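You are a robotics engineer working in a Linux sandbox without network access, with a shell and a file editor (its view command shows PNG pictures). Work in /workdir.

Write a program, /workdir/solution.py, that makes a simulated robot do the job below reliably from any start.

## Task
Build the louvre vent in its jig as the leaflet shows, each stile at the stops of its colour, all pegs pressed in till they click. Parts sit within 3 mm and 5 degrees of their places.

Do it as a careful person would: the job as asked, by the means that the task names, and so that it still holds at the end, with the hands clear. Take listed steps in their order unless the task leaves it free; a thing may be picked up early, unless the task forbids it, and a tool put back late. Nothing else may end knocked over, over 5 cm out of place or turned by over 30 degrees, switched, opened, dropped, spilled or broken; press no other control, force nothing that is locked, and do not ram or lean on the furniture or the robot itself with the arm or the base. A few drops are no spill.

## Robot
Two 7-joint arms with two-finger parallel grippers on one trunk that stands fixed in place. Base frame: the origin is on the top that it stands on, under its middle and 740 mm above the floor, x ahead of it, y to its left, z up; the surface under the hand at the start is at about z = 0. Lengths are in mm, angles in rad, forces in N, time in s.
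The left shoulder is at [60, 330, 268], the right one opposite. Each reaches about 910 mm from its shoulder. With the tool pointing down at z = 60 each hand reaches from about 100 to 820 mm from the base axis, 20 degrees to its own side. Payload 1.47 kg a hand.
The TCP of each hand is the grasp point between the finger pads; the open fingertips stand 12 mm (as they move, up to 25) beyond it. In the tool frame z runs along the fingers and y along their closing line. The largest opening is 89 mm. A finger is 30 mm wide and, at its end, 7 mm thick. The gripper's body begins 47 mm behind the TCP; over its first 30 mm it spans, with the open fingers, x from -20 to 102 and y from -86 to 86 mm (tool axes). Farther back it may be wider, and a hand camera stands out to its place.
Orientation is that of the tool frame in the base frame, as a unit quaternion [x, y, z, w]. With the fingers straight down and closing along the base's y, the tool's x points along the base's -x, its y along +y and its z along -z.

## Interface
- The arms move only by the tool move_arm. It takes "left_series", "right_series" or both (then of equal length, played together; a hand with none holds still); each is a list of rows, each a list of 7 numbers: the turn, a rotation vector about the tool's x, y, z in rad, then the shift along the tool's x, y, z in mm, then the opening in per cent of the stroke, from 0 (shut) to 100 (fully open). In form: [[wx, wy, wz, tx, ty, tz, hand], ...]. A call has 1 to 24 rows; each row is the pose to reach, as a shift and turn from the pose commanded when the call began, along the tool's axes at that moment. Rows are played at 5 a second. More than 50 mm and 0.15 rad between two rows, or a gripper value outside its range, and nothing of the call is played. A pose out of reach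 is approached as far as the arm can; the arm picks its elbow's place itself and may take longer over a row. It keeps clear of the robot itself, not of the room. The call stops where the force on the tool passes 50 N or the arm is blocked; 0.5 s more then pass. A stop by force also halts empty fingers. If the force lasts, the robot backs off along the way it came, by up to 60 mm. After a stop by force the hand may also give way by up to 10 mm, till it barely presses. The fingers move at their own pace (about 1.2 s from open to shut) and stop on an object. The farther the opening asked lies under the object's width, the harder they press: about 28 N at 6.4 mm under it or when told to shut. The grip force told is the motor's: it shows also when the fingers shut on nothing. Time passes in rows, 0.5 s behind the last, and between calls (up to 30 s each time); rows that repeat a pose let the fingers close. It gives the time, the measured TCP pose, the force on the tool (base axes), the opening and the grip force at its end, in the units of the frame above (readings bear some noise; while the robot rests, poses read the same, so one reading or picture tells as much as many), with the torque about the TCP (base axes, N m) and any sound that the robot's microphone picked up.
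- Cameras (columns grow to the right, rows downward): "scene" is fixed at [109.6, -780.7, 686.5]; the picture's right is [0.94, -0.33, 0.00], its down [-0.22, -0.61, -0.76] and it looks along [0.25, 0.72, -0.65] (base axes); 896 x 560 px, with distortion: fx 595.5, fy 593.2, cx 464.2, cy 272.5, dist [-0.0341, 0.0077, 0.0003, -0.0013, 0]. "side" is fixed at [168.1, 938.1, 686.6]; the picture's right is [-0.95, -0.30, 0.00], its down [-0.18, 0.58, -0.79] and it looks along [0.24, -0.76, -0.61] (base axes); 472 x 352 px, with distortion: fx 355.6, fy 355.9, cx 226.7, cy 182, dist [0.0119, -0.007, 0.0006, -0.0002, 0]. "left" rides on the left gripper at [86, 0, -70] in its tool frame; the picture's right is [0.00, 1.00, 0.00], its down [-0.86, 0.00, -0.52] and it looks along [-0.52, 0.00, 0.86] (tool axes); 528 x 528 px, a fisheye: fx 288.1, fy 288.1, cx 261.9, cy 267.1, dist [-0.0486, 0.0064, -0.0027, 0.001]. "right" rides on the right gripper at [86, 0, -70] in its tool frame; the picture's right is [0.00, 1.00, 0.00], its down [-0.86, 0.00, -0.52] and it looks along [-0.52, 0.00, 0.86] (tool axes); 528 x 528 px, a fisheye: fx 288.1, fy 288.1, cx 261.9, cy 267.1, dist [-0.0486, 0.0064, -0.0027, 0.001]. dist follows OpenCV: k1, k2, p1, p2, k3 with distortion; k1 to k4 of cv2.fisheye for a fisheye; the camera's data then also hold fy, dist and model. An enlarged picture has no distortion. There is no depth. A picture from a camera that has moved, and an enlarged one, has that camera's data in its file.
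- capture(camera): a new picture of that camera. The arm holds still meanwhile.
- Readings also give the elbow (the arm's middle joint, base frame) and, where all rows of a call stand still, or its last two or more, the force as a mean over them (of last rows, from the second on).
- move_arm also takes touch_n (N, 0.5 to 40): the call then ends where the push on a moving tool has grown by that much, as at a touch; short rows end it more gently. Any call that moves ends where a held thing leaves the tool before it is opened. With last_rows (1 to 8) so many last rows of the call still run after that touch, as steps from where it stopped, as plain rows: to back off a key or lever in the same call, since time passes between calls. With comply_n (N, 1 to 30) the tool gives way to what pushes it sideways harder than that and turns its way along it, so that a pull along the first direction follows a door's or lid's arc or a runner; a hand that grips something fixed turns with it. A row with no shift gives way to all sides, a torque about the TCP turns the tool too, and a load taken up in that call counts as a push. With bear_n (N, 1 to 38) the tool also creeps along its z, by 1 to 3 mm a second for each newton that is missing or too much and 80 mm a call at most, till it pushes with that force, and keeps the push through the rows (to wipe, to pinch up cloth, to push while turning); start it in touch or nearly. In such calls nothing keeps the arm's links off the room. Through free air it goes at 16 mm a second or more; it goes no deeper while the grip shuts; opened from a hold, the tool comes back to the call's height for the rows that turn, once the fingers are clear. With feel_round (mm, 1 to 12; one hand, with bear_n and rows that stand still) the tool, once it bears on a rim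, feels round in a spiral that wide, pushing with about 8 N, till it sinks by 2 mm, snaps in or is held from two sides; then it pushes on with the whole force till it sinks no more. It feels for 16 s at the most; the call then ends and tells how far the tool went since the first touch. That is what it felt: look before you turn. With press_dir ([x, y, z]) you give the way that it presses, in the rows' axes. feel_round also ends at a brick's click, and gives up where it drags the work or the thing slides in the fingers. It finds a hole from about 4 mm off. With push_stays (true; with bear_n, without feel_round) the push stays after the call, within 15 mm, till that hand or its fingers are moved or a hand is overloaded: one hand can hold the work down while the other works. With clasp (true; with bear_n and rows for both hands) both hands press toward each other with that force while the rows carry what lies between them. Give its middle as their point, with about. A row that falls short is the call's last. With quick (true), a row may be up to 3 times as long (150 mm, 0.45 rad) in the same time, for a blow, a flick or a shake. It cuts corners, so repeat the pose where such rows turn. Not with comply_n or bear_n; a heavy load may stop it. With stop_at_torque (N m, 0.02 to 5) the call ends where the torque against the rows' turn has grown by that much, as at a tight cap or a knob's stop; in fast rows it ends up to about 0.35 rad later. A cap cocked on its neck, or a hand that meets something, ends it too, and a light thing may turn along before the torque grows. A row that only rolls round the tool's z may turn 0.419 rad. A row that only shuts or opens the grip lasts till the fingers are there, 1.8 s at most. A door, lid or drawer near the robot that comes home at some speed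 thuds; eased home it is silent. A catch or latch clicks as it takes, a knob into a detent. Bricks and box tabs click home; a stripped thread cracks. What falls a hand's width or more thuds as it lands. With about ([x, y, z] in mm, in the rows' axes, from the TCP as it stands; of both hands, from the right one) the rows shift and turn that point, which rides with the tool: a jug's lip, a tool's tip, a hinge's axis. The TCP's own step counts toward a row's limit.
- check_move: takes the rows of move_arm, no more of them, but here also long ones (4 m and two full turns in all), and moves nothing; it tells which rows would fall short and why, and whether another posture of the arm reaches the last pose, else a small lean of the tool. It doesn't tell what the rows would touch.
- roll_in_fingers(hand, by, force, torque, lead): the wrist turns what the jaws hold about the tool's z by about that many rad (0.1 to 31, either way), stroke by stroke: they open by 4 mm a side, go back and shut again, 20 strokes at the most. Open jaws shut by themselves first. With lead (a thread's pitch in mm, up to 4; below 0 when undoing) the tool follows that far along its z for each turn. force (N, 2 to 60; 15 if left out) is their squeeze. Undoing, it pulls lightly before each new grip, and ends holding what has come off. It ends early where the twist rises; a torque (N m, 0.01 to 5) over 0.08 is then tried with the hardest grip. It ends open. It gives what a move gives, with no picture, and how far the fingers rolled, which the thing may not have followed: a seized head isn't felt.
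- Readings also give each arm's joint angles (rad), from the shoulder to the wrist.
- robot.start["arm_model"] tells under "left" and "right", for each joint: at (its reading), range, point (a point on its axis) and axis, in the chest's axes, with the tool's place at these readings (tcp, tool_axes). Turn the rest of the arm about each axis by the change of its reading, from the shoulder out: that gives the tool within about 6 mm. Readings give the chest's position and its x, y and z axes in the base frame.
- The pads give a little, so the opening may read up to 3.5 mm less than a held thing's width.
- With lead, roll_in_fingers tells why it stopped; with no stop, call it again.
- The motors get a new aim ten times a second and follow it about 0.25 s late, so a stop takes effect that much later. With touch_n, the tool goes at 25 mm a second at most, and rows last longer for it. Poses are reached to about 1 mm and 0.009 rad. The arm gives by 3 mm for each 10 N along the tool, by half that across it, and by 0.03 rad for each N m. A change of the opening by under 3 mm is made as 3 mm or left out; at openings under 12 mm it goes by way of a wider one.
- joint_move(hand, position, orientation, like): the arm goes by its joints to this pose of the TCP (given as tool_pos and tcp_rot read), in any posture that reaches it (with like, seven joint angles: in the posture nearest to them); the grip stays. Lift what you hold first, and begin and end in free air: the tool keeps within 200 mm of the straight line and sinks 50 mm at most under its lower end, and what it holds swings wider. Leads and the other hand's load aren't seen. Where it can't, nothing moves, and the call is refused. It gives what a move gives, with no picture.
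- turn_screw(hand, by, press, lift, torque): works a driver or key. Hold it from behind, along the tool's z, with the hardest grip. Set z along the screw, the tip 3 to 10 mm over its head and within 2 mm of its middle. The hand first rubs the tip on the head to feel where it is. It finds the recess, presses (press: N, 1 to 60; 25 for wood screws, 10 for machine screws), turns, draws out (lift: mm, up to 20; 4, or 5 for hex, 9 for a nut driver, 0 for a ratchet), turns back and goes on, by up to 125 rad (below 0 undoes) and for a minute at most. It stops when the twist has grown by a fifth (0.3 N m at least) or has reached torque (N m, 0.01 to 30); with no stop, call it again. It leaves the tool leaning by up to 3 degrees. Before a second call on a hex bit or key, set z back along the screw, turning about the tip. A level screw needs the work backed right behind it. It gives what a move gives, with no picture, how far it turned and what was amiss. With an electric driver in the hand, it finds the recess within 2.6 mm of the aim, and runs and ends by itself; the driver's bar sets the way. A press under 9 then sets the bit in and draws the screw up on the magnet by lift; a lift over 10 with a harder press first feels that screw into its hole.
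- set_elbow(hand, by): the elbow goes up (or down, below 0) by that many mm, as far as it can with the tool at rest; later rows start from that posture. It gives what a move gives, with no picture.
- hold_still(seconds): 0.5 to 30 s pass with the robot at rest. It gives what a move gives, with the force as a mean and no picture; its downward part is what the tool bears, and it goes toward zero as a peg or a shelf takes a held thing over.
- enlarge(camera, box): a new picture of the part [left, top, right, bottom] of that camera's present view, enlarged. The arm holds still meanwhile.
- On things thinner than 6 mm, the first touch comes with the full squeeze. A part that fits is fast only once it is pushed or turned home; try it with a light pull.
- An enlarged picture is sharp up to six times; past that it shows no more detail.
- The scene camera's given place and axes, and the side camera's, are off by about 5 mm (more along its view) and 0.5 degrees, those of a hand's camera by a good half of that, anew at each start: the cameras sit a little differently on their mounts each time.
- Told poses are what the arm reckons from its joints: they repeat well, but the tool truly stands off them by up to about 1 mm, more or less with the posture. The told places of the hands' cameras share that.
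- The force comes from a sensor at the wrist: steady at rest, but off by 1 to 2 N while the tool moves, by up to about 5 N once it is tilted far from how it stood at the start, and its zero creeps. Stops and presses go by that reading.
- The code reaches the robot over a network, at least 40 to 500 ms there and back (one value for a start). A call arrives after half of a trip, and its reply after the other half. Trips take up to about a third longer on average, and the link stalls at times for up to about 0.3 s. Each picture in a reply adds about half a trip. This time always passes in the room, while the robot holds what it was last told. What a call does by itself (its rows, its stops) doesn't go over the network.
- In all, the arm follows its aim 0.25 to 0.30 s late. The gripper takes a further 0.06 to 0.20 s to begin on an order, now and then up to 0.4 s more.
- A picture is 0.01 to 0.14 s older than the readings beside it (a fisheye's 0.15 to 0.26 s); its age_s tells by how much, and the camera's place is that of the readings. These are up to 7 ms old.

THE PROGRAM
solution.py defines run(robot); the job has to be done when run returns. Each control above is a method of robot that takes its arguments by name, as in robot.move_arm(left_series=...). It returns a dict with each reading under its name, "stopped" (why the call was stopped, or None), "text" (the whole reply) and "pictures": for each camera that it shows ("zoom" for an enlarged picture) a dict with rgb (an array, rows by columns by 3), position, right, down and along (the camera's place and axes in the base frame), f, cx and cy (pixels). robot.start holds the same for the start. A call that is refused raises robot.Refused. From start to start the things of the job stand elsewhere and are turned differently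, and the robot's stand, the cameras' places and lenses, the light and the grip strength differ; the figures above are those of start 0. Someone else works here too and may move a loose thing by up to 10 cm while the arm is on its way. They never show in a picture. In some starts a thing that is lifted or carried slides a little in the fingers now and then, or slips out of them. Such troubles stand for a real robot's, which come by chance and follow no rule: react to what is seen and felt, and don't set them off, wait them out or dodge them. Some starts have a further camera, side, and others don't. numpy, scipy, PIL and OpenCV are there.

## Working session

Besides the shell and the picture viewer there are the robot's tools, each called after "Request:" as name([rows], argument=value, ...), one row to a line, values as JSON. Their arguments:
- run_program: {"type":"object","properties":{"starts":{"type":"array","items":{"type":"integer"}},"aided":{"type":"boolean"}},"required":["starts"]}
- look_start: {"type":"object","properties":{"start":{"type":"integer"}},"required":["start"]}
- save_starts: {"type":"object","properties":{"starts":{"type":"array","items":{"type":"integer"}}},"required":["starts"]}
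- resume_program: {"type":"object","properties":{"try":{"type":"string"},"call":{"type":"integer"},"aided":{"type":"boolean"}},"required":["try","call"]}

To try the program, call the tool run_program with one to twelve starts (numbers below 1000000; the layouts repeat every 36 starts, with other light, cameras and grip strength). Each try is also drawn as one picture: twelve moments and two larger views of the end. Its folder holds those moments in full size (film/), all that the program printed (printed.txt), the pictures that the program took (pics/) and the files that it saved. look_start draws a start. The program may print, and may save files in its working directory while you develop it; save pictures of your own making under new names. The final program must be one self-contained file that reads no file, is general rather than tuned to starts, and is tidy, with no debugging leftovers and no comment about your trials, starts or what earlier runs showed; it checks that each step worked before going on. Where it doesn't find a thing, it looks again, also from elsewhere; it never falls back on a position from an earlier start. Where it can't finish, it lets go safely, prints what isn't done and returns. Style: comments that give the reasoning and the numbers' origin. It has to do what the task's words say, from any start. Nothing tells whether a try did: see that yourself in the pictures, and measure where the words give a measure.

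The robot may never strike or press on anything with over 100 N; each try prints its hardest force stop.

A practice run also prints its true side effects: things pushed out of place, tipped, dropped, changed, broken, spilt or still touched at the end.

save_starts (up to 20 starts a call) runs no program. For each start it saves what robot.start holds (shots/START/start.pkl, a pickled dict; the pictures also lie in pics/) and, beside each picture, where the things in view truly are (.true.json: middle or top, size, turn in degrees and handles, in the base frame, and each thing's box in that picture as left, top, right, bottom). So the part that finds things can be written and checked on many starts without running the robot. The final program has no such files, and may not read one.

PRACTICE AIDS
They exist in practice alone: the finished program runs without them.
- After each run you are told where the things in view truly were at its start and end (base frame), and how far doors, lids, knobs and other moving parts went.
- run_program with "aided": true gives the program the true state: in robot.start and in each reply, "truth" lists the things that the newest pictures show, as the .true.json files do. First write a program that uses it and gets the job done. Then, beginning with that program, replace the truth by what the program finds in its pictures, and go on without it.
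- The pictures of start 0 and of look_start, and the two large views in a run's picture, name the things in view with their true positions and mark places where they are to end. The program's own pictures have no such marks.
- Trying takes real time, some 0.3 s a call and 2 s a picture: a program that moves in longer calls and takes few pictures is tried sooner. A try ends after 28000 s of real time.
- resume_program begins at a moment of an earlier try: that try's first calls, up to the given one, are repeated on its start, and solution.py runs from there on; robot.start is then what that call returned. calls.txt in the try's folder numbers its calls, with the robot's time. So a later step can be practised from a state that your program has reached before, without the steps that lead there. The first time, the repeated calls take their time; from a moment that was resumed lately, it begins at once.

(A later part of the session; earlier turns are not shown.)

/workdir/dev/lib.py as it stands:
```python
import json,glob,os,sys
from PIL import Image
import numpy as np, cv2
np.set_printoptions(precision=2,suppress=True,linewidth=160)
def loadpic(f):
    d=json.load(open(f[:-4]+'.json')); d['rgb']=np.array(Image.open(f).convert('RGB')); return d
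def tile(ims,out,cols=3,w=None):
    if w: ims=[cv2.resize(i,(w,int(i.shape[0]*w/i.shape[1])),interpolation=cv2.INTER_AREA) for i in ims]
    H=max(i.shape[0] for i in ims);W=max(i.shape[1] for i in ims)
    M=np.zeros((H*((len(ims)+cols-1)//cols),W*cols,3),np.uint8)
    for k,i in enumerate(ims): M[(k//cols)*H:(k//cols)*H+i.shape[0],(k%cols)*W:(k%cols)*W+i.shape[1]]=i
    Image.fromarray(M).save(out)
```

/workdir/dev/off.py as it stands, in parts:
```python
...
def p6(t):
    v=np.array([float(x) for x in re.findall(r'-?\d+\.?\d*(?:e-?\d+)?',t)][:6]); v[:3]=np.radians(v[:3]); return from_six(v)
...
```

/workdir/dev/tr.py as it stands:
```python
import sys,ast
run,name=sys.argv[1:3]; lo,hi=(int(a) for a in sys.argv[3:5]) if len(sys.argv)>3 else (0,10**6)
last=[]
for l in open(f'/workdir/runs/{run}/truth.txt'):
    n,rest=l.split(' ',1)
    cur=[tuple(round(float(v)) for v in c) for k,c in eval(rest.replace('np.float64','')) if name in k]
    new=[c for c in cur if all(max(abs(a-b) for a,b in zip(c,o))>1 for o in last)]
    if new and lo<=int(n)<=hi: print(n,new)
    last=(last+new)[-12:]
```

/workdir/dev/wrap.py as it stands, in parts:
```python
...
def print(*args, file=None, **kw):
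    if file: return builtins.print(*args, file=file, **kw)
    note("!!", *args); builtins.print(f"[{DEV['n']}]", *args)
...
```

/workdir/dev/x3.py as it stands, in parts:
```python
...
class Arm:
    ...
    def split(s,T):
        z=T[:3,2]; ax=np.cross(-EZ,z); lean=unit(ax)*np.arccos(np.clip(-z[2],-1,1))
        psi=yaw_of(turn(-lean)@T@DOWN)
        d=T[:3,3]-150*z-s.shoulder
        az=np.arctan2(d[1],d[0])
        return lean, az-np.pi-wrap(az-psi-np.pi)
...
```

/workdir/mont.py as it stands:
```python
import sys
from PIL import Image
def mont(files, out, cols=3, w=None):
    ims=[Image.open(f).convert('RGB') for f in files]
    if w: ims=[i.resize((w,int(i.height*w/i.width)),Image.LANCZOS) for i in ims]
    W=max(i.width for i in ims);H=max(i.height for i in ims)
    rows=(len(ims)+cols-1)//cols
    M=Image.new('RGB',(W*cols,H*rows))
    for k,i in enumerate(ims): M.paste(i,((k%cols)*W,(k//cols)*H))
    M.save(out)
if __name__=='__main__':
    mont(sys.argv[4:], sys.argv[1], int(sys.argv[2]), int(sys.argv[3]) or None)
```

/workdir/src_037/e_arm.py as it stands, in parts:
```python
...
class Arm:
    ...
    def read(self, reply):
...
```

```bash
cd /workdir && grep -v "true-est\|cand" runs/037_start52/notes.txt | cut -c1-200 | sed -n '1,/===== 4/p' | head -40; sed -n '1,60p' runs/037_start52/log.txt | cut -c1-250
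```

```text
[0] ===== 0 find the jig 0s
[0] ===== 1 calibrate the cameras 3s
[87] calib right 6 [3.09 1.56 3.85] [1.69 1.68 1.06] [ 0.48  1.52 -2.65] [1.57 0.92 0.06] <[44.7 32.7 28.4] [1.2 0.5 0.7]>
[87] ===== 2 find the leaflet 72s
[91] ===== 3 find the parts 78s
[190] hole -51.00 18 0.61 0.45
[190] hole -51.00 -18 0.39 0.16
[190] hole -17.00 18 0.64 0.42
[190] hole -17.00 -18 0.71 0.95
[190] hole 17.00 18 0.55 0.18
[190] hole 17.00 -18 0.36 0.13
[190] hole 51.00 18 0.45 0.29
[190] hole 51.00 -18 0.21 0.14
[195] close [ 87.94 395.8    6.23] 0.86
[196] close [280.47 207.92   5.34] 0.84
[197] close [-18.18 227.07   6.78] 0.26
[198] close [  0.89 196.47   8.11] 0.29
[199] close [-42.72 200.82   7.67] 0.32
[200] close [ -1.15 276.44   6.94] 0.37
[201] close [  0.49 195.83   8.18] 0.31
[202] close [-42.19 201.98   6.84] 0.25
[203] close [-18.87 226.95   6.51] 0.30
[204] close [  4.86 300.73   7.99] 0.40
[209] close [ 21.06 284.11   6.15] 0.49
[210] close [ 23.35 313.99   6.51] 0.47
[211] close [  3.92 223.3    6.22] 0.37
[212] close [-17.37 208.07   8.13] 0.42
[213] close [-11.7  194.39   8.25] 0.32
[214] close [ 21.41 283.93   6.54] 0.44
[215] close [  4.85 223.66   6.94] 0.33
[216] close [ -2.42 192.64   6.4 ] 0.38
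[221] close [298.23 314.55   5.27] 0.87
[221] ===== 4 red stile 334s
1 check_move right {'right_series': 4} 2.8s every row is in reach
2 move_arm right {'right_series': 8} 1.6s 5.1 [ 401.3 -224.6  261.9] [-0.1  0.2 -0.1] 88.8 [ 0.31 -0.4  -0.01  2.34 -0.    1.21 -1.89] None
3 move_arm right {'right_series': 8} 1.9s 7.6 [ 352.5 -337.6  281.3] [-0.4  0.1 -0.2] 88.8 [ 0.02 -0.64 -0.03  2.45 -0.02  1.33 -1.24] None
4 move_arm right {'right_series': 8} 1.5s 10.1 [ 305.1 -451.6  302. ] [ 0.1  0.5 -0.2] 88.8 [-0.32 -0.72 -0.1   2.44 -0.07  1.42 -0.69] None
5 move_arm right {'right_series': 8} 1.7s 12.5 [ 256.7 -565.3  322.7] [-0.2  0.1  0. ] 88.8 [-0.67 -0.6  -0.15  2.3  -0.08  1.44 -0.14] None
6 move_arm right {'right_series': 3} 1.3s 14.0 [ 238.8 -607.7  329.5] [ 0.1  0.1 -0.4] 88.8 [-0.77 -0.52 -0.17  2.22 -0.09  1.43  0.09] None
7 check_move left {'left_series': 2} 0.5s left hand would fall short: row 2 (row 2: joint 7 at its end (1 is at the shoulder); short by 98.0 mm and 0.576 rad; another posture of the arm reaches the last pose)
8 check_move left {'left_series': 2} 0.4s left hand would fall short: row 2 (row 2: joint 7 at its end (1 is at the shoulder); short by 100.0 mm and 0.611 rad; another posture of the arm reaches the last pose)
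9 check_move left {'left_series': 2} 0.4s left hand would fall short: row 2 (row 2: joint 2, 7 at its end (1 is at the shoulder); short by 96.0 mm and 0.925 rad; another posture of the arm reaches the last pose)
10 check_move left {'left_series': 2} 0.4s left hand would fall short: row 2 (row 2: joint 2, 7 at its end (1 is at the shoulder); short by 121.0 mm and 0.995 rad; another posture of the arm reaches the last pose)
11 check_move left {'left_series': 4} 0.5s left hand would fall short: row 2, 3, 4 (row 2: joint 2, 7 at its end (1 is at the shoulder); short by 42.0 mm and 0.436 rad; another posture of the arm reaches the last pose)
12 check_move left {'left_series': 4} 0.5s left hand would fall short: row 2, 3, 4 (row 2: joint 2, 7 at its end (1 is at the shoulder); short by 46.0 mm and 0.471 rad; another posture of the arm reaches the last pose)
13 check_move left {'left_series': 4} 0.5s left hand would fall short: row 2, 3, 4 (row 2: joint 2, 7 at its end (1 is at the shoulder); short by 52.0 mm and 0.559 rad; another posture of the arm reaches the last pose)
14 check_move left {'left_series': 4} 0.5s left hand would fall short: row 2, 3, 4 (row 2: joint 2, 7 at its end (1 is at the shoulder); short by 56.0 mm and 0.593 rad; another posture of the arm reaches the last pose)
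15 check_move left {'left_series': 5} 0.6s left hand would fall short: row 2, 3, 4, 5 (row 2: joint 2, 7 at its end (1 is at the shoulder); short by 51.0 mm and 0.785 rad; another posture of the arm reaches the last pose)
16 check_move left {'left_series': 6} 0.5s left hand would fall short: row 2, 3, 4, 5 (row 2: joint 2, 7 at its end (1 is at the shoulder); short by 27.0 mm and 0.401 rad; another posture of the arm reaches the last pose)
17 check_move left {'left_series': 5} 0.7s left hand would fall short: row 2, 3, 4, 5 (row 2: the arm would meet the robot's body; short by 48.0 mm and 0.628 rad; another posture of the arm reaches the last pose)
18 check_move left {'left_series': 6} 1.1s left hand would fall short: row 2, 3, 4, 5 (row 2: the arm would meet the robot's body; short by 31.0 mm and 0.367 rad; another posture of the arm reaches the last pose)
19 check_move left {'left_series': 2} 0.5s left hand would fall short: row 1, 2 (row 1: the arm would meet the robot's body; short by 10.0 mm and 0.07 rad; another posture of the arm reaches the last pose)
20 check_move left {'left_series': 2} 0.4s left hand would fall short: row 1, 2 (row 1: the arm would meet the robot's body; short by 42.0 mm and 0.279 rad; another posture of the arm reaches the last pose)
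21 check_move left {'left_series': 2} 0.4s left hand would fall short: row 1, 2 (row 1: the arm would meet the robot's body; short by 10.0 mm and 0.07 rad; another posture of the arm reaches the last pose)
22 check_move left {'left_series': 2} 0.4s left hand would fall short: row 1, 2 (row 1: the arm would meet the robot's body; short by 42.0 mm and 0.279 rad; another posture of the arm reaches the last pose)
23 check_move left {'left_series': 2} 0.4s left hand would fall short: row 1, 2 (row 1: the arm would meet the robot's body; short by 10.0 mm and 0.07 rad; another posture of the arm reaches the last pose)
24 check_move left {'left_series': 2} 0.4s left hand would fall short: row 1, 2 (row 1: the arm would meet the robot's body; short by 42.0 mm and 0.279 rad; another posture of the arm reaches the last pose)
25 check_move left {'left_series': 2} 0.4s left hand would fall short: row 1, 2 (row 1: the arm would meet the robot's body; short by 10.0 mm and 0.07 rad; another posture of the arm reaches the last pose)
26 check_move left {'left_series': 2} 0.4s left hand would fall short: row 1, 2 (row 1: the arm would meet the robot's body; short by 42.0 mm and 0.279 rad; another posture of the arm reaches the last pose)
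27 check_move left {'left_series': 4} 0.4s left hand would fall short: row 2, 3, 4 (row 2: the arm would meet the robot's body; short by 8.0 mm and 0.052 rad; another posture of the arm reaches the last pose)
28 check_move left {'left_series': 4} 0.4s left hand would fall short: row 2, 3, 4 (row 2: the arm would meet the robot's body; short by 41.0 mm and 0.262 rad; another posture of the arm reaches the last pose)
29 move_arm left {'left_series': 10} 1.6s 24.3 [324.6 472.3 311.5] [ 0.1 -0.2  0.2] 88.8 [ 1.94 -1.87 -0.36  2.12 -1.01  2.73 -3.06] None {'left hand out of reach, approached as far as the arm can': "row 9 (row 9: the arm would meet the robot's body;
30 set_elbow left {'hand': 'left', 'by': 250} 1.2s 25.5 [324.5 472.3 311.4] [ 0.1 -0.2  0.4] 88.8 [ 1.94 -1.87 -0.36  2.12 -1.01  2.73 -3.06] None {'left hand out of reach, approached as far as the arm can': 'row 1'}
31 check_move left {'left_series': 1} 0.3s left hand would fall short: row 1 (row 1: the arm would meet the robot's body; short by 162.0 mm and 1.134 rad; another posture of the arm reaches the last pose)
32 check_move left {'left_series': 2} 0.3s left hand would fall short: row 1, 2 (row 1: the arm would meet the robot's body; short by 120.0 mm and 0.559 rad; another posture of the arm reaches the last pose)
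33 check_move left {'left_series': 1} 0.3s left hand would fall short: row 1 (row 1: the arm would meet the robot's body; short by 162.0 mm and 1.134 rad; another posture of the arm reaches the last pose)
34 check_move left {'left_series': 2} 0.3s left hand would fall short: row 1, 2 (row 1: the arm would meet the robot's body; short by 120.0 mm and 0.559 rad; another posture of the arm reaches the last pose)
35 check_move left {'left_series': 1} 0.3s left hand would fall short: row 1 (row 1: the arm would meet the robot's body; short by 162.0 mm and 1.134 rad; another posture of the arm reaches the last pose)
36 check_move left {'left_series': 2} 0.3s left hand would fall short: row 1, 2 (row 1: the arm would meet the robot's body; short by 120.0 mm and 0.559 rad; another posture of the arm reaches the last pose)
37 check_move left {'left_series': 1} 0.3s left hand would fall short: row 1 (row 1: the arm would meet the robot's body; short by 162.0 mm and 1.134 rad; another posture of the arm reaches the last pose)
38 check_move left {'left_series': 2} 0.3s left hand would fall short: row 1, 2 (row 1: the arm would meet the robot's body; short by 120.0 mm and 0.559 rad; another posture of the arm reaches the last pose)
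39 check_move left {'left_series': 3} 0.4s left hand would fall short: row 2, 3 (row 2: the arm would meet the robot's body; short by 159.0 mm and 1.117 rad; another posture of the arm reaches the last pose)
40 check_move left {'left_series': 4} 0.3s left hand would fall short: row 2, 3, 4 (row 2: the arm would meet the robot's body; short by 119.0 mm and 0.559 rad; another posture of the arm reaches the last pose)
41 move_arm left {'left_series': 9} 0.7s 30.0 [324.5 472.3 311.4] [ 0.1 -0.2  0.4] 88.8 [ 1.94 -1.87 -0.36  2.12 -1.01  2.73 -3.06] None {'left hand out of reach, approached as far as the arm can': "row 1 (row 1: the arm would meet the robot's body; 
42 set_elbow left {'hand': 'left', 'by': 250} 1.1s 31.2 [324.5 472.3 311.4] [ 0.1 -0.2  0.4] 88.8 [ 1.94 -1.87 -0.36  2.12 -1.01  2.73 -3.06] None {'left hand out of reach, approached as far as the arm can': 'row 1'}
43 check_move left {'left_series': 1} 0.3s left hand would fall short: row 1 (row 1: the arm would meet the robot's body; short by 162.0 mm and 1.134 rad; another posture of the arm reaches the last pose)
44 check_move left {'left_series': 2} 0.3s left hand would fall short: row 1, 2 (row 1: the arm would meet the robot's body; short by 120.0 mm and 0.559 rad; another posture of the arm reaches the last pose)
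45 check_move left {'left_series': 1} 0.3s left hand would fall short: row 1 (row 1: the arm would meet the robot's body; short by 162.0 mm and 1.134 rad; another posture of the arm reaches the last pose)
46 check_move left {'left_series': 2} 0.3s left hand would fall short: row 1, 2 (row 1: the arm would meet the robot's body; short by 120.0 mm and 0.559 rad; another posture of the arm reaches the last pose)
47 check_move left {'left_series': 1} 0.3s left hand would fall short: row 1 (row 1: the arm would meet the robot's body; short by 162.0 mm and 1.134 rad; another posture of the arm reaches the last pose)
48 check_move left {'left_series': 2} 0.3s left hand would fall short: row 1, 2 (row 1: the arm would meet the robot's body; short by 120.0 mm and 0.559 rad; another posture of the arm reaches the last pose)
49 check_move left {'left_series': 1} 0.3s left hand would fall short: row 1 (row 1: the arm would meet the robot's body; short by 162.0 mm and 1.134 rad; another posture of the arm reaches the last pose)
50 check_move left {'left_series': 2} 0.3s left hand would fall short: row 1, 2 (row 1: the arm would meet the robot's body; short by 120.0 mm and 0.559 rad; another posture of the arm reaches the last pose)
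51 check_move left {'left_series': 3} 0.3s left hand would fall short: row 2, 3 (row 2: the arm would meet the robot's body; short by 159.0 mm and 1.117 rad; another posture of the arm reaches the last pose)
52 check_move left {'left_series': 4} 0.3s left hand would fall short: row 2, 3, 4 (row 2: the arm would meet the robot's body; short by 119.0 mm and 0.559 rad; another posture of the arm reaches the last pose)
53 move_arm left {'left_series': 9} 0.7s 35.7 [324.5 472.3 311.4] [ 0.2 -0.2  0.4] 88.8 [ 1.94 -1.87 -0.36  2.12 -1.01  2.73 -3.06] None {'left hand out of reach, approached as far as the arm can': "row 1 (row 1: the arm would meet the robot's body; 
54 set_elbow left {'hand': 'left', 'by': 250} 1.1s 36.8 [324.5 472.3 311.4] [ 0.2 -0.1  0.4] 88.8 [ 1.94 -1.87 -0.36  2.12 -1.01  2.73 -3.06] None {'left hand out of reach, approached as far as the arm can': 'row 1'}
55 check_move right {'right_series': 4} 0.3s every row is in reach
56 check_move right {'right_series': 4} 0.3s every row is in reach
57 move_arm right {'right_series': 8} 1.4s 40.1 [ 260.2 -440.7  292.9] [ 0.   0.3 -0.2] 88.8 [-0.44 -0.79 -0.04  2.48 -0.03  1.55 -0.39] None
58 move_arm right {'right_series': 6} 1.1s 42.1 [ 276.3 -316.6  265.2] [0.1 0.  0. ] 88.8 [-0.11 -0.79  0.07  2.56  0.11  1.54 -0.69] None
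59 move_arm right {'right_series': 6} 1.6s 44.2 [ 292.5 -191.4  237.5] [-0.5 -0.1 -0.1] 88.8 [ 0.18 -0.58  0.17  2.51  0.26  1.39 -1.07] None
60 move_arm right {'right_series': 7} 1.3s 46.5 [311.5 -46.  204.8] [ 0.1  0.2 -0.1] 88.8 [ 0.42 -0.17  0.24  2.29  0.36  1.2  -1.62] None
```

```bash
cd /workdir && grep -v "true-est\|cand" runs/037_start53/notes.txt | cut -c1-170 | sed -n '/===== 23/,/===== 26/p' | head -50; sed -n '735,780p' runs/037_start53/log.txt | cut -c1-260
```

```text
[676] ===== 23 button peg 1582s
[678] take <[-76.9  76.8 -64. ] [-18.3  13.   22.6]> (np.float64(38.4), np.float64(48.4), 5.625, 2)
[681] confirm button peg left 0.75 <[-0.3  0.5  0.8] [-1.1  0.6  0.8]>
[683] confirm button peg left 0.74 <[-0.7 -0.1  0. ] [ 0.5 -0.4  0.2]>
[692] take <[ -0.1 149.1   0. ] [-17.9  -0.   46.8]> (np.float64(16.0), np.float64(26.0), 0.0, 0)
[696] confirm button peg left 0.72 <[0.4 0.2 0. ] [1.8 1.1 0.3]>
[698] confirm button peg left 0.70 <[0.  0.6 0. ] [-0.5 -0.4  0.4]>
[706] held 0.79 <[-0.1 -0.6 -0. ] [ 1.4 -0.1 -1.3]>
[706] sight 0.67 <[0.1 0.3 0.1] [ 2.5 -0.6  0.6]>
[706] holder 0.76 <[ 0. -0. -0.] [-0.  -0.1  0.1]>
[708] in 18.55 <[ 0.   0.3 -0.1] [-0.7 -0.2 -1.4]> [0.8 0.4 0. ]
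[711] in 18.55 <[ 0.2 -0.4 -0. ] [-0.3  0.1 -1.2]> [ 0.3 -0.2  0.5]
[714] in 18.55 <[ 0.   0.3 -0.1] [ -0.3  -0.3 -13.4]> [ 0.2  0.1 -0.1]
[717] in 18.55 <[-0.3 -0.1 -0. ] [ -0.6  -0.1 -13.3]> [0.6 0.2 0.8]
[720] in 18.55 <[ 0.   0.  -0.1] [ -0.3  -0.  -17.7]> [-0.4  0.7  3.7]
[724] ===== 24 button peg 1735s
[729] touch <[ 0.1 -0.1 -0.3] [ 0.1  0.3 -8.9]> [0.1 0.  0.4]
[730] press <[-0.1  0.1 -0.3] [-0.2  1.1 -2.6]> [-1.1  2.1 21.4] 0
[731] press <[-0.2 -0.2 -0.1] [-1.2 -0.2  1.8]> [-1.6  0.7 30.8] 1
[732] ===== 25 button peg 1785s
[739] take <[ -0.2 142.3   0.1] [-19.   -0.1  45.3]> (np.float64(16.0), np.float64(26.0), np.float64(1.146334401287064), 0)
[777] !! button peg: the left hand fell short of its aim
[784] take <[ -0.2 142.3   0.1] [-19.   -0.1  45.3]> (np.float64(16.0), np.float64(21.0), np.float64(2.146334401287064), 0)
[820] !! button peg: the left hand fell short of its aim
[837] take <[ -0.2 101.1   0.1] [-17.   -0.1  34.7]> (np.float64(16.0), np.float64(26.0), 0.0, 2)
[842] confirm button peg left 0.59 <[ 0.  -0.2 -0. ] [-0.4 -0.   1. ]>
[844] confirm button peg left 0.64 <[-0.1  0.   0. ] [ 0.6 -0.1  0.1]>
[853] take <[ -0.2 149.8   0.1] [-17.7  -0.1  47. ]> (np.float64(16.0), np.float64(26.0), 0.0, 0)
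[857] confirm button peg left 0.70 <[-0.2  0.9  0.2] [1.  0.5 0.1]>
[859] confirm button peg left 0.68 <[-0.   0.6 -0. ] [-0.2 -0.3  0.2]>
[869] held 0.74 <[-0.9 -0.1 -0. ] [ 1.1  0.  -0.8]>
[869] sight 0.67 <[0.1 0.1 0.1] [-0.6 -0.7  0.5]>
[869] holder 0.65 <[0. 0. 0.] [ 0.1  0.  -0. ]>
[871] in 18.20 <[-0.2 -0.1 -0.1] [-0.5 -0.7 -1. ]> [ 0.3  0.4 -0.1]
[874] in 18.20 <[ 0.2 -0.  -0.1] [-0.   0.3 -0.5]> [0.5 0.  0.5]
[877] in 18.20 <[-0.2 -0.3  0.5] [  0.4   0.7 -18. ]> [0.2 0.2 2.6]
[881] ===== 26 button peg 1994s
735 check_move left {'left_series': 2} 0.7s left hand would fall short: row 1 (row 1: the arm would meet the robot's body; short by 88.0 mm and 0.175 rad; another posture of the arm reaches the last pose)
736 check_move left {'left_series': 3} 0.6s left hand would fall short: row 2 (row 2: the arm would meet the robot's body; short by 18.0 mm and 0.035 rad; another posture of the arm reaches the last pose)
737 check_move left {'left_series': 2} 0.8s left hand would fall short: row 1, 2 (row 1: the arm would meet the robot's body; short by 133.0 mm and 0.314 rad; another posture of the arm reaches the last pose)
738 check_move left {'left_series': 3} 0.7s every row is in reach
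739 check_move left {'left_series': 3} 0.5s every row is in reach
740 check_move left {'left_series': 4} 1.2s left hand would fall short: row 3, 4 (row 3: joint 2, 4 at its end (1 is at the shoulder); short by 1.0 mm and 0.157 rad; another posture of the arm reaches the last pose)
741 check_move left {'left_series': 5} 0.8s left hand would fall short: row 4, 5 (row 4: joint 2, 4 at its end (1 is at the shoulder); short by 1.0 mm and 0.157 rad; another posture of the arm reaches the last pose)
742 check_move left {'left_series': 4} 0.9s left hand would fall short: row 3, 4 (row 3: joint 2, 4 at its end (1 is at the shoulder); short by 1.0 mm and 0.087 rad; another posture of the arm reaches the last pose)
743 check_move left {'left_series': 5} 0.9s left hand would fall short: row 4, 5 (row 4: joint 2, 4 at its end (1 is at the shoulder); short by 1.0 mm and 0.087 rad; another posture of the arm reaches the last pose)
744 check_move left {'left_series': 4} 0.9s left hand would fall short: row 4 (row 4: joint 2, 4 at its end (1 is at the shoulder); short by 124.0 mm and 0.0 rad; another posture of the arm reaches the last pose)
745 check_move left {'left_series': 5} 0.8s left hand would fall short: row 5 (row 5: joint 2, 4 at its end (1 is at the shoulder); short by 124.0 mm and 0.0 rad; another posture of the arm reaches the last pose)
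746 check_move left {'left_series': 4} 0.8s left hand would fall short: row 4 (row 4: joint 2, 4 at its end (1 is at the shoulder); short by 125.0 mm and 0.0 rad; another posture of the arm reaches the last pose)
747 check_move left {'left_series': 5} 0.9s left hand would fall short: row 5 (row 5: joint 2, 4 at its end (1 is at the shoulder); short by 125.0 mm and 0.0 rad; another posture of the arm reaches the last pose)
748 check_move left {'left_series': 3} 0.6s left hand would fall short: row 2, 3 (row 2: joint 4 at its end (1 is at the shoulder); short by 0.0 mm and 0.332 rad; another posture of the arm reaches the last pose)
749 check_move left {'left_series': 4} 0.6s left hand would fall short: row 3, 4 (row 3: joint 4 at its end (1 is at the shoulder); short by 0.0 mm and 0.332 rad; another posture of the arm reaches the last pose)
750 move_arm left {'left_series': 6} 1.6s 1262.8 [301.6 164.9 140.2] [ 0.2 -0.5 -0.5] 26.0 [ 0.73 -0.56 -0.21  2.83 -0.01  0.81  0.38] None
751 move_arm left {'left_series': 4} 1.3s 1264.5 [323.3 284.8 140.3] [0.1 0.1 0.1] 26.0 [ 0.51 -0.7  -0.53  2.87 -0.15  0.9  -0.1 ] None
752 move_arm left {'left_series': 8} 2.0s 1267.2 [330.5 321.8 141.2] [-0.3 -0.1 -0.3] 26.0 [ 0.48 -1.85 -1.38  3.16 -1.39  1.26  0.13] None {'left hand out of reach, approached as far as the arm can': 'row 8 (row 8: joint 4 at its end (1 is at the shoulder); s
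753 set_elbow left {'hand': 'left', 'by': 250} 0.8s 1268.4 [330.5 322.6 140.9] [-0.3 -0.2  0.1] 26.0 [ 0.49 -1.85 -1.38  3.16 -1.39  1.26  0.13] None {'left hand out of reach, approached as far as the arm can': 'row 1'}
754 check_move left {'left_series': 2} 0.3s left hand would fall short: row 1, 2 (row 1: joint 2, 4 at its end (1 is at the shoulder); short by 30.0 mm and 0.14 rad; another posture of the arm reaches the last pose)
755 check_move left {'left_series': 3} 0.4s left hand would fall short: row 2 (row 2: the arm would meet the robot's body; short by 26.0 mm and 0.017 rad; another posture of the arm reaches the last pose)
756 check_move left {'left_series': 2} 0.3s left hand would fall short: row 1, 2 (row 1: joint 2, 4 at its end (1 is at the shoulder); short by 2.0 mm and 0.14 rad; another posture of the arm reaches the last pose)
757 check_move left {'left_series': 3} 0.4s left hand would fall short: row 2, 3 (row 2: joint 4 at its end (1 is at the shoulder); short by 29.0 mm and 0.017 rad; another posture of the arm reaches the last pose)
758 check_move left {'left_series': 3} 0.3s left hand would fall short: row 2, 3 (row 2: joint 2, 4 at its end (1 is at the shoulder); short by 2.0 mm and 0.07 rad; another posture of the arm reaches the last pose)
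759 check_move left {'left_series': 4} 0.4s left hand would fall short: row 3, 4 (row 3: joint 2, 4 at its end (1 is at the shoulder); short by 19.0 mm and 0.017 rad; another posture of the arm reaches the last pose)
760 check_move left {'left_series': 3} 0.4s left hand would fall short: row 3 (row 3: joint 2, 4 at its end (1 is at the shoulder); short by 119.0 mm and 0.0 rad; another posture of the arm reaches the last pose)
761 check_move left {'left_series': 4} 0.4s left hand would fall short: row 4 (row 4: joint 2, 4 at its end (1 is at the shoulder); short by 119.0 mm and 0.0 rad; another posture of the arm reaches the last pose)
762 check_move left {'left_series': 3} 0.4s left hand would fall short: row 3 (row 3: joint 2, 4 at its end (1 is at the shoulder); short by 119.0 mm and 0.0 rad; another posture of the arm reaches the last pose)
763 check_move left {'left_series': 4} 0.4s left hand would fall short: row 4 (row 4: joint 2, 4 at its end (1 is at the shoulder); short by 119.0 mm and 0.0 rad; another posture of the arm reaches the last pose)
764 move_arm left {'left_series': 4} 0.9s 1273.8 [331.2 323.4 139. ] [ 0.1 -0.2  0.1] 26.0 [ 0.5  -2.02 -1.46  3.16 -1.48  1.43  0.14] None {'left hand out of reach, approached as far as the arm can': 'row 1 (row 1: joint 2, 4 at its end (1 is at the shoulder)
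765 set_elbow left {'hand': 'left', 'by': 250} 0.8s 1275.0 [331.1 323.5 138.9] [-0.1  0.2  0. ] 26.0 [ 0.5  -1.99 -1.45  3.16 -1.47  1.4   0.14] None {'left hand out of reach, approached as far as the arm can': 'row 1'}
766 check_move left {'left_series': 2} 0.3s left hand would fall short: row 1, 2 (row 1: joint 2, 4 at its end (1 is at the shoulder); short by 29.0 mm and 0.14 rad; another posture of the arm reaches the last pose)
767 check_move left {'left_series': 3} 0.4s left hand would fall short: row 2 (row 2: the arm would meet the robot's body; short by 26.0 mm and 0.017 rad; another posture of the arm reaches the last pose)
768 check_move left {'left_series': 3} 0.4s left hand would fall short: row 2, 3 (row 2: joint 2, 4 at its end (1 is at the shoulder); short by 2.0 mm and 0.14 rad; another posture of the arm reaches the last pose)
769 check_move left {'left_series': 4} 0.4s left hand would fall short: row 3, 4 (row 3: joint 4 at its end (1 is at the shoulder); short by 29.0 mm and 0.017 rad; another posture of the arm reaches the last pose)
770 check_move left {'left_series': 3} 0.3s left hand would fall short: row 2, 3 (row 2: joint 2, 4 at its end (1 is at the shoulder); short by 2.0 mm and 0.087 rad; another posture of the arm reaches the last pose)
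771 check_move left {'left_series': 4} 0.3s left hand would fall short: row 3, 4 (row 3: joint 4 at its end (1 is at the shoulder); short by 20.0 mm and 0.017 rad; another posture of the arm reaches the last pose)
772 check_move left {'left_series': 3} 0.3s left hand would fall short: row 3 (row 3: joint 2, 4 at its end (1 is at the shoulder); short by 121.0 mm and 0.0 rad; another posture of the arm reaches the last pose)
773 check_move left {'left_series': 4} 0.4s left hand would fall short: row 4 (row 4: joint 2, 4 at its end (1 is at the shoulder); short by 121.0 mm and 0.0 rad; another posture of the arm reaches the last pose)
774 check_move left {'left_series': 3} 0.3s left hand would fall short: row 3 (row 3: joint 2, 4 at its end (1 is at the shoulder); short by 119.0 mm and 0.0 rad; another posture of the arm reaches the last pose)
775 check_move left {'left_series': 4} 0.4s left hand would fall short: row 4 (row 4: joint 2, 4 at its end (1 is at the shoulder); short by 119.0 mm and 0.0 rad; another posture of the arm reaches the last pose)
776 move_arm left {'left_series': 4} 0.8s 1280.4 [331.1 323.4 139. ] [-0.2  0.5  0.1] 26.0 [ 0.5  -1.99 -1.45  3.16 -1.47  1.4   0.14] None {'left hand out of reach, approached as far as the arm can': 'row 1 (row 1: joint 2, 4 at its end (1 is at the shoulder)
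777 set_elbow left {'hand': 'left', 'by': 250} 0.8s 1281.7 [331.2 323.4 139. ] [ 0.1 -0.3  0.1] 26.0 [ 0.5  -1.96 -1.44  3.16 -1.46  1.37  0.14] None {'left hand out of reach, approached as far as the arm can': 'row 1'}
778 check_move left {'left_series': 2} 0.5s left hand would fall short: row 1, 2 (row 1: joint 2, 4 at its end (1 is at the shoulder); short by 49.0 mm and 0.052 rad; another posture of the arm reaches the last pose)
779 check_move left {'left_series': 3} 0.3s left hand would fall short: row 2 (row 2: joint 4 at its end (1 is at the shoulder); short by 6.0 mm and 0.0 rad; another posture of the arm reaches the last pose)
780 check_move left {'left_series': 2} 0.5s left hand would fall short: row 1, 2 (row 1: joint 2, 4 at its end (1 is at the shoulder); short by 49.0 mm and 0.052 rad; another posture of the arm reaches the last pose)
```

```bash
cd /workdir/dev && cat > j2.py <<'EOF'
import re,glob,sys,collections,pickle
import numpy as np
st=pickle.load(open(glob.glob('/workdir/runs/037_start53/state05*')[0],'rb'))
print(st['start']['arm_model']['left']['range'])
for d in sorted(glob.glob('/workdir/runs/'+sys.argv[1]+'_start*')):
    steps=[(int(m[1]),m[2]) for l in open(d+'/notes.txt') if (m:=re.match(r'\[(\d+)\] ===== (\d+)',l))]
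    c=collections.Counter()
    for l in open(d+'/log.txt'):
        m=re.match(r"(\d+) move_arm (left|right) .*?s [\d.]+ \[(.*?)\] \[(.*?)\] ([\d.]+) \[(.*?)\]",l)
        if m:
            j=np.array(m[6].split(),float); k=[s for n,s in steps if n<int(m[1])][-1]
            if j[3]>3.1: c[k,m[2][0],'short' if 'out of reach' in l else '']+=1
    print(d[-11:],dict(c))
EOF
python3 j2.py 037; python3 j2.py 033
```

```text
[[-3.05433, 3.05433], [-2.02458, 2.05949], [-3.05433, 3.05433], [-0.05236, 3.15905], [-3.05433, 3.05433], [-1.65806, 3.10669], [-3.05433, 3.05433]]
037_start38 {('7', 'l', ''): 5, ('8', 'l', ''): 2, ('9', 'l', ''): 2, ('22', 'l', ''): 3}
037_start42 {('7', 'l', ''): 2, ('10', 'l', ''): 2}
037_start45 {('25', 'l', ''): 2}
037_start46 {}
037_start47 {('4', 'r', ''): 4, ('9', 'r', ''): 1, ('27', 'r', ''): 1}
037_start50 {}
037_start51 {('8', 'l', ''): 2, ('9', 'l', ''): 2, ('10', 'l', ''): 2, ('22', 'l', ''): 1}
037_start52 {}
037_start53 {('6', 'l', ''): 2, ('7', 'l', ''): 2, ('8', 'l', ''): 2, ('9', 'l', ''): 2, ('25', 'l', 'short'): 6}
037_start54 {('6', 'l', ''): 2, ('7', 'l', ''): 2, ('9', 'l', ''): 2, ('10', 'l', ''): 2}
037_start55 {('4', 'r', ''): 3, ('7', 'r', ''): 1, ('13', 'r', ''): 3, ('28', 'r', ''): 15}
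037_start73 {}
[[-3.05433, 3.05433], [-2.02458, 2.05949], [-3.05433, 3.05433], [-0.05236, 3.15905], [-3.05433, 3.05433], [-1.65806, 3.10669], [-3.05433, 3.05433]]
033_start36 {('9', 'l', ''): 2, ('10', 'l', ''): 2}
033_start37 {}
033_start38 {('8', 'l', ''): 4}
033_start39 {('6', 'l', ''): 2, ('7', 'l', ''): 2, ('8', 'l', ''): 2, ('9', 'l', ''): 2}
033_start40 {}
033_start41 {('6', 'l', ''): 2, ('7', 'l', ''): 2}
033_start42 {('7', 'l', ''): 3, ('9', 'l', ''): 2}
033_start43 {('7', 'l', ''): 2, ('10', 'l', ''): 2}
033_start44 {('7', 'l', ''): 2, ('10', 'l', ''): 2}
033_start45 {}
033_start48 {('21', 'l', ''): 2, ('23', 'l', ''): 1}
033_start49 {}
```

```bash
cd /workdir && grep -v "true-est\|cand" runs/037_start50/notes.txt | cut -c1-170 | sed -n '/===== 23/,/===== 27/p' | head -60; echo; grep -v "true-est\|cand" runs/037_start73/notes.txt | cut -c1-170 | sed -n '/===== 23/,/===== 26/p' | head -70
```

```text
[776] ===== 23 button peg 2119s
[778] take <[  0.1 140.7  -0. ] [-19.5   0.   44.8]> (np.float64(16.0), np.float64(21.0), np.float64(2.5945088807951397), 0)
[783] confirm button peg left 0.70 <[-0.6 -0.4  0. ] [1.4 2.5 1. ]>
[785] confirm button peg left 0.69 <[0.  0.6 0. ] [-1.   0.1  0.6]>
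[793] held 0.69 <[-1.2 -0.7 -0. ] [0.4 0.4 1.2]>
[793] sight 0.70 <[0.2 0.1 0.2] [-0.9 -1.2  0.5]>
[793] holder 0.77 <[-0. -0.  0.] [ 0. -0.  0.]>
[795] in 13.35 <[-0.2 -0.1  0.2] [  0.2  -0.8 -11.8]> [1.  0.4 0.5]
[798] in 13.35 <[-0.2 -0.1 -0.3] [ -0.6   0.2 -11.9]> [0.9 0.5 0.4]
[802] ===== 24 button peg 2193s
[807] touch <[-0.1 -0.1 -0.2] [  0.5  -1.2 -14.5]> [-0.3  0.   1.1]
[808] press <[ 0.9 -0.4 -0.2] [ -2.   -7.7 -14.5]> [-0.2 -0.7 22.1] 0
[809] press <[ 1.4 -0.3  0. ] [ -2.  -11.2 -14.1]> [ 0.2 -1.3 30.9] 0
[810] press <[1.3 0.1 0. ] [ -2.6 -13.6 -13.5]> [ 0.1 -0.2 39.4] 0
[811] !! button peg: the button peg did not click
[819] take <[-155.9   90.     0. ] [ 0.  -0.  52.4]> (np.float64(16.0), np.float64(26.0), 0, 0)
[828] confirm button peg right 0.77 <[-2.4 10.6  0. ] [-4.7  2.4  0.7]>
[830] confirm button peg right 0.66 <[-0.8 -0.2 -0. ] [ 0.1 -0.4 -0.1]>
[832] eased <[-0.1  0.6  0.6] [-4.  -4.2  6.7]> [0.7 1.7 7.8] 0
[841] touch <[ 0.1  0.3 -0.1] [  2.1  -0.5 -12.2]> [0.1 0.5 0.2]
[842] press <[ 1.3  0.2 -0.2] [ 3.3 -0.5 -0.1]> [-3.4  1.8 20.3] 1
[843] ===== 25 button peg 2409s
[854] take <[ -0.2 141.5   0.1] [-19.2  -0.1  45. ]> (np.float64(16.0), np.float64(26.0), np.float64(1.388803386407972), 0)
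[859] confirm button peg left 0.66 <[0.2 0.3 0. ] [-0.3 -0.1  2. ]>
[861] confirm button peg left 0.65 <[0.1 0.7 0. ] [-0.4  0.   0.3]>
[868] held 0.78 <[-1.  -0.7 -0. ] [ 0.2  0.1 -0.1]>
[868] sight 0.45 <[0.1 0.1 0. ] [ 1.1 -0.2 -1.8]>
[868] holder 0.46 <[-0.  -0.  -0.1] [-0.9  0.1  0. ]>
[870] in 15.61 <[-0.1 -0.  -0.3] [0.8 0.7 2.2]> [1.3 0.3 1.8]
[873] in 15.61 <[-0.2 -0.3  0.2] [-0.2  0.   2. ]> [1.3 0.4 1.7]
[876] in 15.61 <[0.1 0.1 0.2] [-0.6  0.4  2.1]> [1.3 0.5 2.3]
[879] in 15.61 <[-0.1 -0.3 -0.4] [-0.4 -0.5  2.1]> [1.5 0.5 2. ]
[882] in 15.61 <[-0.2  0.3  0.2] [-0.6 -0.4  1.9]> [1.4 0.6 2.1]
[885] in 15.61 <[0.2 0.1 0.1] [-0.4  0.   2.2]> [1.4 0.5 2.3]
[888] in 15.61 <[-0.1 -0.3  0.1] [ 0.2 -1.   1.8]> [1.5 0.3 2.2]
[891] in 15.61 <[0.2 0.1 0.1] [ -0.1   0.1 -10.1]> [1.4 0.3 2.4]
[894] in 15.61 <[-0.2 -0.5  0.1] [ -0.3  -0.  -10.1]> [1.2 0.4 1.9]
[897] in 15.61 <[-0.  -0.3 -0.1] [ -0.2   0.6 -10.1]> [1.5 0.4 2.4]
[900] in 15.61 <[ 0.3  0.1 -0.1] [ -0.6   0.2 -10.3]> [1.1 0.4 2.3]
[903] in 15.61 <[ 0.1 -0.3  0.4] [  0.2   0.4 -14.3]> [1.  0.2 2.7]
[907] ===== 26 button peg 2583s
[912] touch <[ 0.1 -0.2 -0. ] [ -0.4   0.2 -10.4]> [ 0.  -0.1  0.2]
[913] press <[ 0.3 -0.1 -0. ] [ 1.9 -0.1 -3.7]> [-1.4  1.6 21.8] 0
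[914] press <[ 0.1 -0.4 -0.1] [1.4 1.7 0.7]> [-1.5 -0.3 30.3] 1
[915] ===== 27 button peg 2624s

[585] ===== 23 button peg 985s
[587] take <[ 0.2 99.9 -0.2] [-23.    0.1  -1. ]> (np.float64(6.6), np.float64(16.6), 2, 2)
[591] confirm button peg left 0.73 <[-14.7  -1.6   3. ] [-3.2  3.7  0.8]>
[593] confirm button peg left 0.73 <[ 0.2 -0.4 -0. ] [ 2.3 -0.1  0.7]>
[604] take <[  0.3 148.6  -0.1] [-18.1   0.1  46.6]> (np.float64(16.0), np.float64(26.0), 0.0, 0)
[608] confirm button peg left 0.68 <[-0.1 -0.5  0.1] [ 2.   1.  -0.2]>
[610] confirm button peg left 0.70 <[0.1 0.5 0. ] [-0.7  0.1  0.5]>
[616] held 0.84 <[-0.5  0.1  0. ] [ 0.1 -0.7 -1.4]>
[616] sight 0.56 <[-0.1 -0.3  0.1] [ 0.4  0.7 -0.7]>
[616] holder 0.79 <[0. 0. 0.] [0.1 0.  0. ]>
[618] in 18.07 <[ 0.3 -0.3  0.1] [  0.5   0.2 -17.3]> [ 0.4 -0.7 -0.1]
[622] ===== 24 button peg 1093s
[628] touch <[-0.2 -0.  -0.1] [-0.5 -0.4 -7.9]> [0.3 0.  0.1]
[629] press <[-0.2  0.3 -0.1] [0.6 0.1 0.8]> [-1.   1.8 20.4] 1
[630] ===== 25 button peg 1121s
[632] take <[  0.1 101.   -0.1] [-17.    0.   34.7]> (np.float64(16.0), np.float64(26.0), 0.0, 2)
[635] confirm button peg left 0.63 <[-0.2 -0.1 -0. ] [ 0.9  0.  -0.1]>
[637] confirm button peg left 0.64 <[0.2 0.1 0. ] [-0.4 -0.2  0.1]>
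[648] take <[  0.1 149.7  -0. ] [-17.7   0.   47. ]> (np.float64(16.0), np.float64(26.0), 0.0, 0)
[652] confirm button peg left 0.70 <[-10.9   0.5   2. ] [ 0.8  2.7 -2.3]>
[654] confirm button peg left 0.69 <[0.1 0.4 0. ] [-0.8  0.   0. ]>
[663] held 0.72 <[-0.3  0.6  0. ] [ 0.6 -0.1  0.5]>
[663] sight 0.66 <[-0.2 -0.3  0.2] [-0.   0.7 -0.6]>
[663] holder 0.72 <[ 0.  -0.   0.2] [ 0.   0.  -0.1]>
[665] in 16.92 <[ 0.1  0.2 -0.2] [ -0.5  -0.  -14.2]> [ 0.4 -0.9 -1.4]
[669] ===== 26 button peg 1235s
```

```bash
cd /workdir && grep -v "true-est\|cand" runs/037_start73/notes.txt | cut -c1-170 | sed -n '/===== 26/,/===== 27/p' | head -70; sed -n '660,690p' runs/037_start73/log.txt | cut -c1-200; ls runs/037_start73/o06[5-9]* runs/037_start73/o07[0-3]*; cd dev; cat > p3.py <<'EOF'
from off import *
rows=[]
for d in sorted(glob.glob('/workdir/runs/03[0-9]_start*')):
    L=open(d+'/notes.txt').read().splitlines(); step=''; ins=[]
    for i,l in enumerate(L):
        if '=====' in l: step=l
        if '] in ' in l and 'peg' in step: last=l
        if '] touch' in l and 'peg' in step:
            z=p6(l[l.index('<'):])[2,3]; pr=[x for x in L[i+1:i+4] if '] press' in x]
            rows.append(('button' in step,round(-z,1),any(x.endswith('1') for x in pr),len(pr)))
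for b in (0,1): print(b,[(float(r[1]),'' if r[2] else 'NO') for r in sorted(rows,reverse=True) if r[0]==b][:40])
EOF
python3 p3.py
```

```text
[669] ===== 26 button peg 1235s
[684] touch <[ 0.2 -0.2  0. ] [  0.   -0.2 -17.9]> [-0.6  0.5  0.8]
[685] press <[-0.4  1.1 -0.1] [  0.   -0.2 -17. ]> [-2.5 -0.7 21.6] 0
[686] !! button peg: the button peg did not click
[688] take <[-180.    0.    0.] [ 0.  -0.  52.4]> (np.float64(16.0), np.float64(26.0), 0, 0)
[691] confirm button peg right 0.10 <[-2.1  1.3 -0. ] [-2.   1.6  0.3]>
[691] !! button peg: the button peg is not where it was seen
[696] close [ 168.97 -244.75    5.09] 0.73
[708] take <[ 20.3 115.2  23.2] [-19.2  -3.3  41.6]> (np.float64(16.0), np.float64(27.0), 4.2, 2)
[713] confirm button peg left 0.64 <[0.5 0.7 0. ] [-1.8 -1.1  2.2]>
[715] confirm button peg left 0.66 <[0.2 0.3 0. ] [-0.5  0.2 -0.2]>
[718] !! button peg: the button peg was not gripped
[731] confirm button peg left 0.66 <[-0.6  0.  -0. ] [-0.3  0.9  0. ]>
[732] close [294.78 209.86   6.44] 0.74
[738] take <[-35.2 101.1  -3.8] [-21.2  -6.3  38.2]> (np.float64(16.0), np.float64(27.0), 5.4, 2)
[741] confirm button peg left 0.65 <[ 0.5 -0.9  0. ] [-0.1 -0.   0. ]>
[743] confirm button peg left 0.74 <[-0.3 -0.2  0. ] [ 0.5 -0.1  0.3]>
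[752] take <[ -0.4 148.8   0.1] [-18.1  -0.1  46.7]> (np.float64(16.0), np.float64(26.0), 0.0, 0)
[756] confirm button peg left 0.71 <[-20.9  -0.3   3.9] [  2.9 -12.7   2.2]>
[758] confirm button peg left 0.69 <[-0.   0.5 -0. ] [-1.4  0.5  0.1]>
[767] held 0.71 <[-0.6 -0.2 -0. ] [ 0.6 -0.3  1. ]>
[767] sight 0.62 <[ 0.2 -0.4 -0.4] [-2.3  1.5 -0.6]>
[767] holder 0.66 <[ 0.  -0.  -0.1] [ 0.  -0.   0.1]>
[769] in 16.08 <[-0.4 -0.1 -0.1] [  0.9  -0.6 -15.7]> [ 2.1 -1.7  1.7]
[781] take <[-180.    0.    0.] [ 0.  -0.  52.4]> (np.float64(16.0), np.float64(26.0), 0, 0)
[788] confirm button peg right 0.77 <[-0.6 -3.1 -0. ] [-2.   0.4 -0.5]>
[790] confirm button peg right 0.68 <[-0.2 -1.1  0. ] [ 0.   0.  -0.5]>
[792] eased <[-0.5 -0.4  0.6] [ 3.3 -2.6  8. ]> [-0.6 -0.3  0.2] 0
[802] touch <[0.2 0.1 0.3] [-1.   0.3 -4.1]> [-0.4 -0.1  1.2]
[803] press <[ 0.3 -0.3  0. ] [-0.9 -0.5 -0.8]> [-1.2 -0.3 19.6] 1
[804] ===== 27 button peg 1610s
660 move_arm left {'left_series': 9} 2.8s 896.5 [493.1  57.9 133.1] [-0.1 -0.7 -0.6] 15.6 [-0.25  0.23  0.9   2.21 -0.69  0.68 -0.94] None
661 move_arm left {'left_series': 14} 5.9s 900.0 [443.9 -48.6 119. ] [ 0.5 -1.1 -1.3] 15.6 [ 0.24  0.5   0.82  1.94 -1.03  1.13 -1.01] None
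662 set_elbow left {'hand': 'left', 'by': 250} 5.7s 901.3 [444.  -49.3 119.2] [ 0.2 -1.1 -1.3] 15.6 [ 0.69  0.37  0.3   1.96 -0.81  0.97 -1.13] None {'left hand out of reach, approached as far as the 
663 enlarge None {'camera': 'left', 'box': [185, 228, 341, 384]} 1.1s
664 move_arm left {'left_series': 1} 5.3s 902.7 [442.3 -48.1 112.8] [ 0.5 -1.2 -1.2] 15.6 [ 0.69  0.38  0.29  1.97 -0.83  0.96 -1.1 ] None
665 move_arm left {'left_series': 7, 'touch_n': 6} 11.2s 904.9 [441.8 -48.3  95.8] [ 0.4 -0.9 -1.4] 15.6 [ 0.7   0.41  0.29  1.98 -0.86  0.93 -1.07] stopped in row 7 (left hand): the force on the tool
666 move_arm left {'left_series': 1} 2.9s 905.8 [442.  -48.3  96. ] [ 0.4 -0.9 -1.4] 15.6 [ 0.7   0.41  0.29  1.97 -0.86  0.94 -1.07] None
667 move_arm left {'left_series': 1} 5.0s 907.0 [442.7 -49.3  95.7] [ 0.3 -1.  -1.3] 22.6 [ 0.7   0.41  0.29  1.97 -0.86  0.94 -1.06] None {'left_mean force': [0.32, -0.93, -1.34], 'right_mean force':
668 move_arm left {'left_series': 3} 4.2s 908.2 [431.5 -55.  116.9] [ 0.2 -0.9 -1.3] 22.6 [ 0.71  0.37  0.31  1.96 -0.82  0.99 -1.08] None
669 enlarge None {'camera': 'left', 'box': [199, 234, 323, 358]} 0.7s
670 check_move left {'left_series': 6} 0.7s every row is in reach
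671 move_arm left {'left_series': 14} 2.5s 912.8 [362.  179.9 207. ] [ 0.6 -0.6 -0.2] 22.6 [ 0.49 -0.49  0.15  2.61 -0.32  0.98 -0.55] None
672 move_arm left {'left_series': 6} 1.3s 914.6 [324.7 308.4 243.9] [ 0.4 -0.6 -0.4] 22.6 [ 0.26 -0.9  -0.02  2.74 -0.23  1.18 -0.32] None
673 move_arm left {'left_series': 6} 1.4s 916.4 [294.4 415.4 274.8] [ 0.6 -0.4 -0.2] 22.6 [-0.02 -0.98 -0.18  2.67 -0.25  1.32 -0.15] None
674 move_arm left {'left_series': 6} 1.4s 918.4 [262.7 522.7 305.3] [ 0.3 -0.3 -0.2] 22.6 [-0.26 -0.82 -0.34  2.46 -0.27  1.41  0.07] None
675 move_arm left {'left_series': 4} 1.1s 919.9 [238.1 607.7 330.5] [ 0.9 -0.3  0.3] 22.6 [-0.39 -0.58 -0.45  2.22 -0.25  1.46  0.26] None
676 check_move right {'right_series': 3} 0.1s every row is in reach
677 check_move right {'right_series': 2} 0.2s every row is in reach
678 check_move right {'right_series': 2} 0.2s every row is in reach
679 move_arm right {'right_series': 5} 1.2s 922.1 [ 300.  -449.6  272.3] [ 0.   0.6 -0.3] 0.0 [-0.42 -0.74 -0.02  2.53 -0.03  1.35  0.  ] None
680 move_arm right {'right_series': 4} 1.2s 923.5 [ 348.1 -322.7  226.8] [-0.2  0.7  0. ] 0.0 [-0.15 -0.64  0.15  2.6   0.1   1.19 -0.09] None
681 move_arm right {'right_series': 4} 1.7s 925.7 [ 397.  -198.9  181.3] [-0.1  0.2 -0.3] 0.0 [ 0.04 -0.32  0.31  2.49  0.13  0.97 -0.22] None
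682 move_arm right {'right_series': 5} 1.3s 927.4 [458.1 -39.3 124.3] [-0.5  0.4  0.1] 0.0 [ 0.19  0.24  0.46  2.09 -0.13  0.85 -0.33] None
683 move_arm right {'right_series': 1} 1.2s 929.0 [458.5 -39.6 124.2] [-0.1  0.3 -0.1] 0.0 [ 0.19  0.24  0.46  2.09 -0.13  0.85 -0.33] None
684 move_arm right {'right_series': 6, 'touch_n': 3} 3.4s 930.3 [458.2 -39.3 117.4] [-0.6  0.5  0.8] 0.0 [ 0.19  0.25  0.46  2.1  -0.14  0.83 -0.32] stopped in row 3 (right hand): the force on the too
685 move_arm right {'right_series': 10, 'bear_n': 22, 'comply_n': 1} 12.9s 933.0 [458.2 -39.3 116.5] [-2.5 -0.7 21.6] 0.0 [ 0.18  0.23  0.46  2.13 -0.13  0.79 -0.32] None {'left_mean force': [0.58, -0
686 move_arm right {'right_series': 1} 3.9s 933.8 [452.9 -42.9 120.2] [-0.4  0.1 -0.5] 0.0 [ 0.19  0.23  0.46  2.11 -0.13  0.85 -0.32] None
687 check_move right {'right_series': 2} 1.0s every row is in reach
688 check_move right {'right_series': 2} 0.9s every row is in reach
689 check_move right {'right_series': 1} 0.3s every row is in reach
690 move_arm right {'right_series': 6} 1.2s 936.1 [459.7 -40.1 176.3] [-0.3  0.  -0.2] 26.1 [ 0.22  0.15  0.42  2.03 -0.06  0.98  0.15] None
runs/037_start73/o0652_take.jpg
runs/037_start73/o0654_take.jpg
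runs/037_start73/o0663_held.jpg
runs/037_start73/o0669_freed.jpg
runs/037_start73/o0691_take.jpg
runs/037_start73/o0696_close.jpg
runs/037_start73/o0713_take.jpg
runs/037_start73/o0715_take.jpg
runs/037_start73/o0731_take.jpg
runs/037_start73/o0732_close.jpg
0 [(13.0, ''), (12.8, ''), (12.8, ''), (12.5, ''), (12.4, ''), (12.4, ''), (12.3, ''), (12.0, ''), (11.9, ''), (11.8, ''), (11.8, ''), (11.7, ''), (11.7, ''), (11.7, ''), (11.7, ''), (11.6, ''), (11.6, ''), (11.6, ''), (11.5, ''), (11.5, ''), (11.5, ''), (11.5, ''), (11.5, ''), (11.4, ''), (11.3, ''), (11.3, ''), (11.3, ''), (11.2, ''), (11.2, ''), (11.2, ''), (11.0, ''), (11.0, ''), (11.0, ''), (11.0, ''), (10.9, ''), (10.9, ''), (10.8, ''), (10.8, ''), (10.7, ''), (10.6, '')]
1 [(17.9, 'NO'), (14.5, 'NO'), (14.3, 'NO'), (13.0, ''), (12.2, ''), (12.2, ''), (11.2, ''), (11.1, ''), (11.0, ''), (11.0, ''), (10.5, ''), (10.5, ''), (10.4, ''), (10.1, ''), (10.1, ''), (10.1, ''), (9.9, ''), (9.9, ''), (9.8, ''), (9.8, ''), (9.7, ''), (9.7, ''), (9.7, ''), (9.6, ''), (9.5, ''), (9.5, ''), (9.5, ''), (9.5, ''), (9.5, ''), (9.3, ''), (9.2, ''), (9.2, ''), (9.2, ''), (9.1, ''), (9.0, ''), (9.0, ''), (9.0, ''), (8.9, ''), (8.9, ''), (8.9, '')]
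```

```bash
cd /workdir && python3 mont.py /tmp/m.png 4 450 runs/037_start73/o0663_held.jpg runs/037_start73/o0669_freed.jpg runs/037_start73/o0691_take.jpg runs/037_start73/o0696_close.jpg; cd dev; python3 tr.py 037_start73 button 660 700 | cut -c1-200
```

```text
(no output)
```

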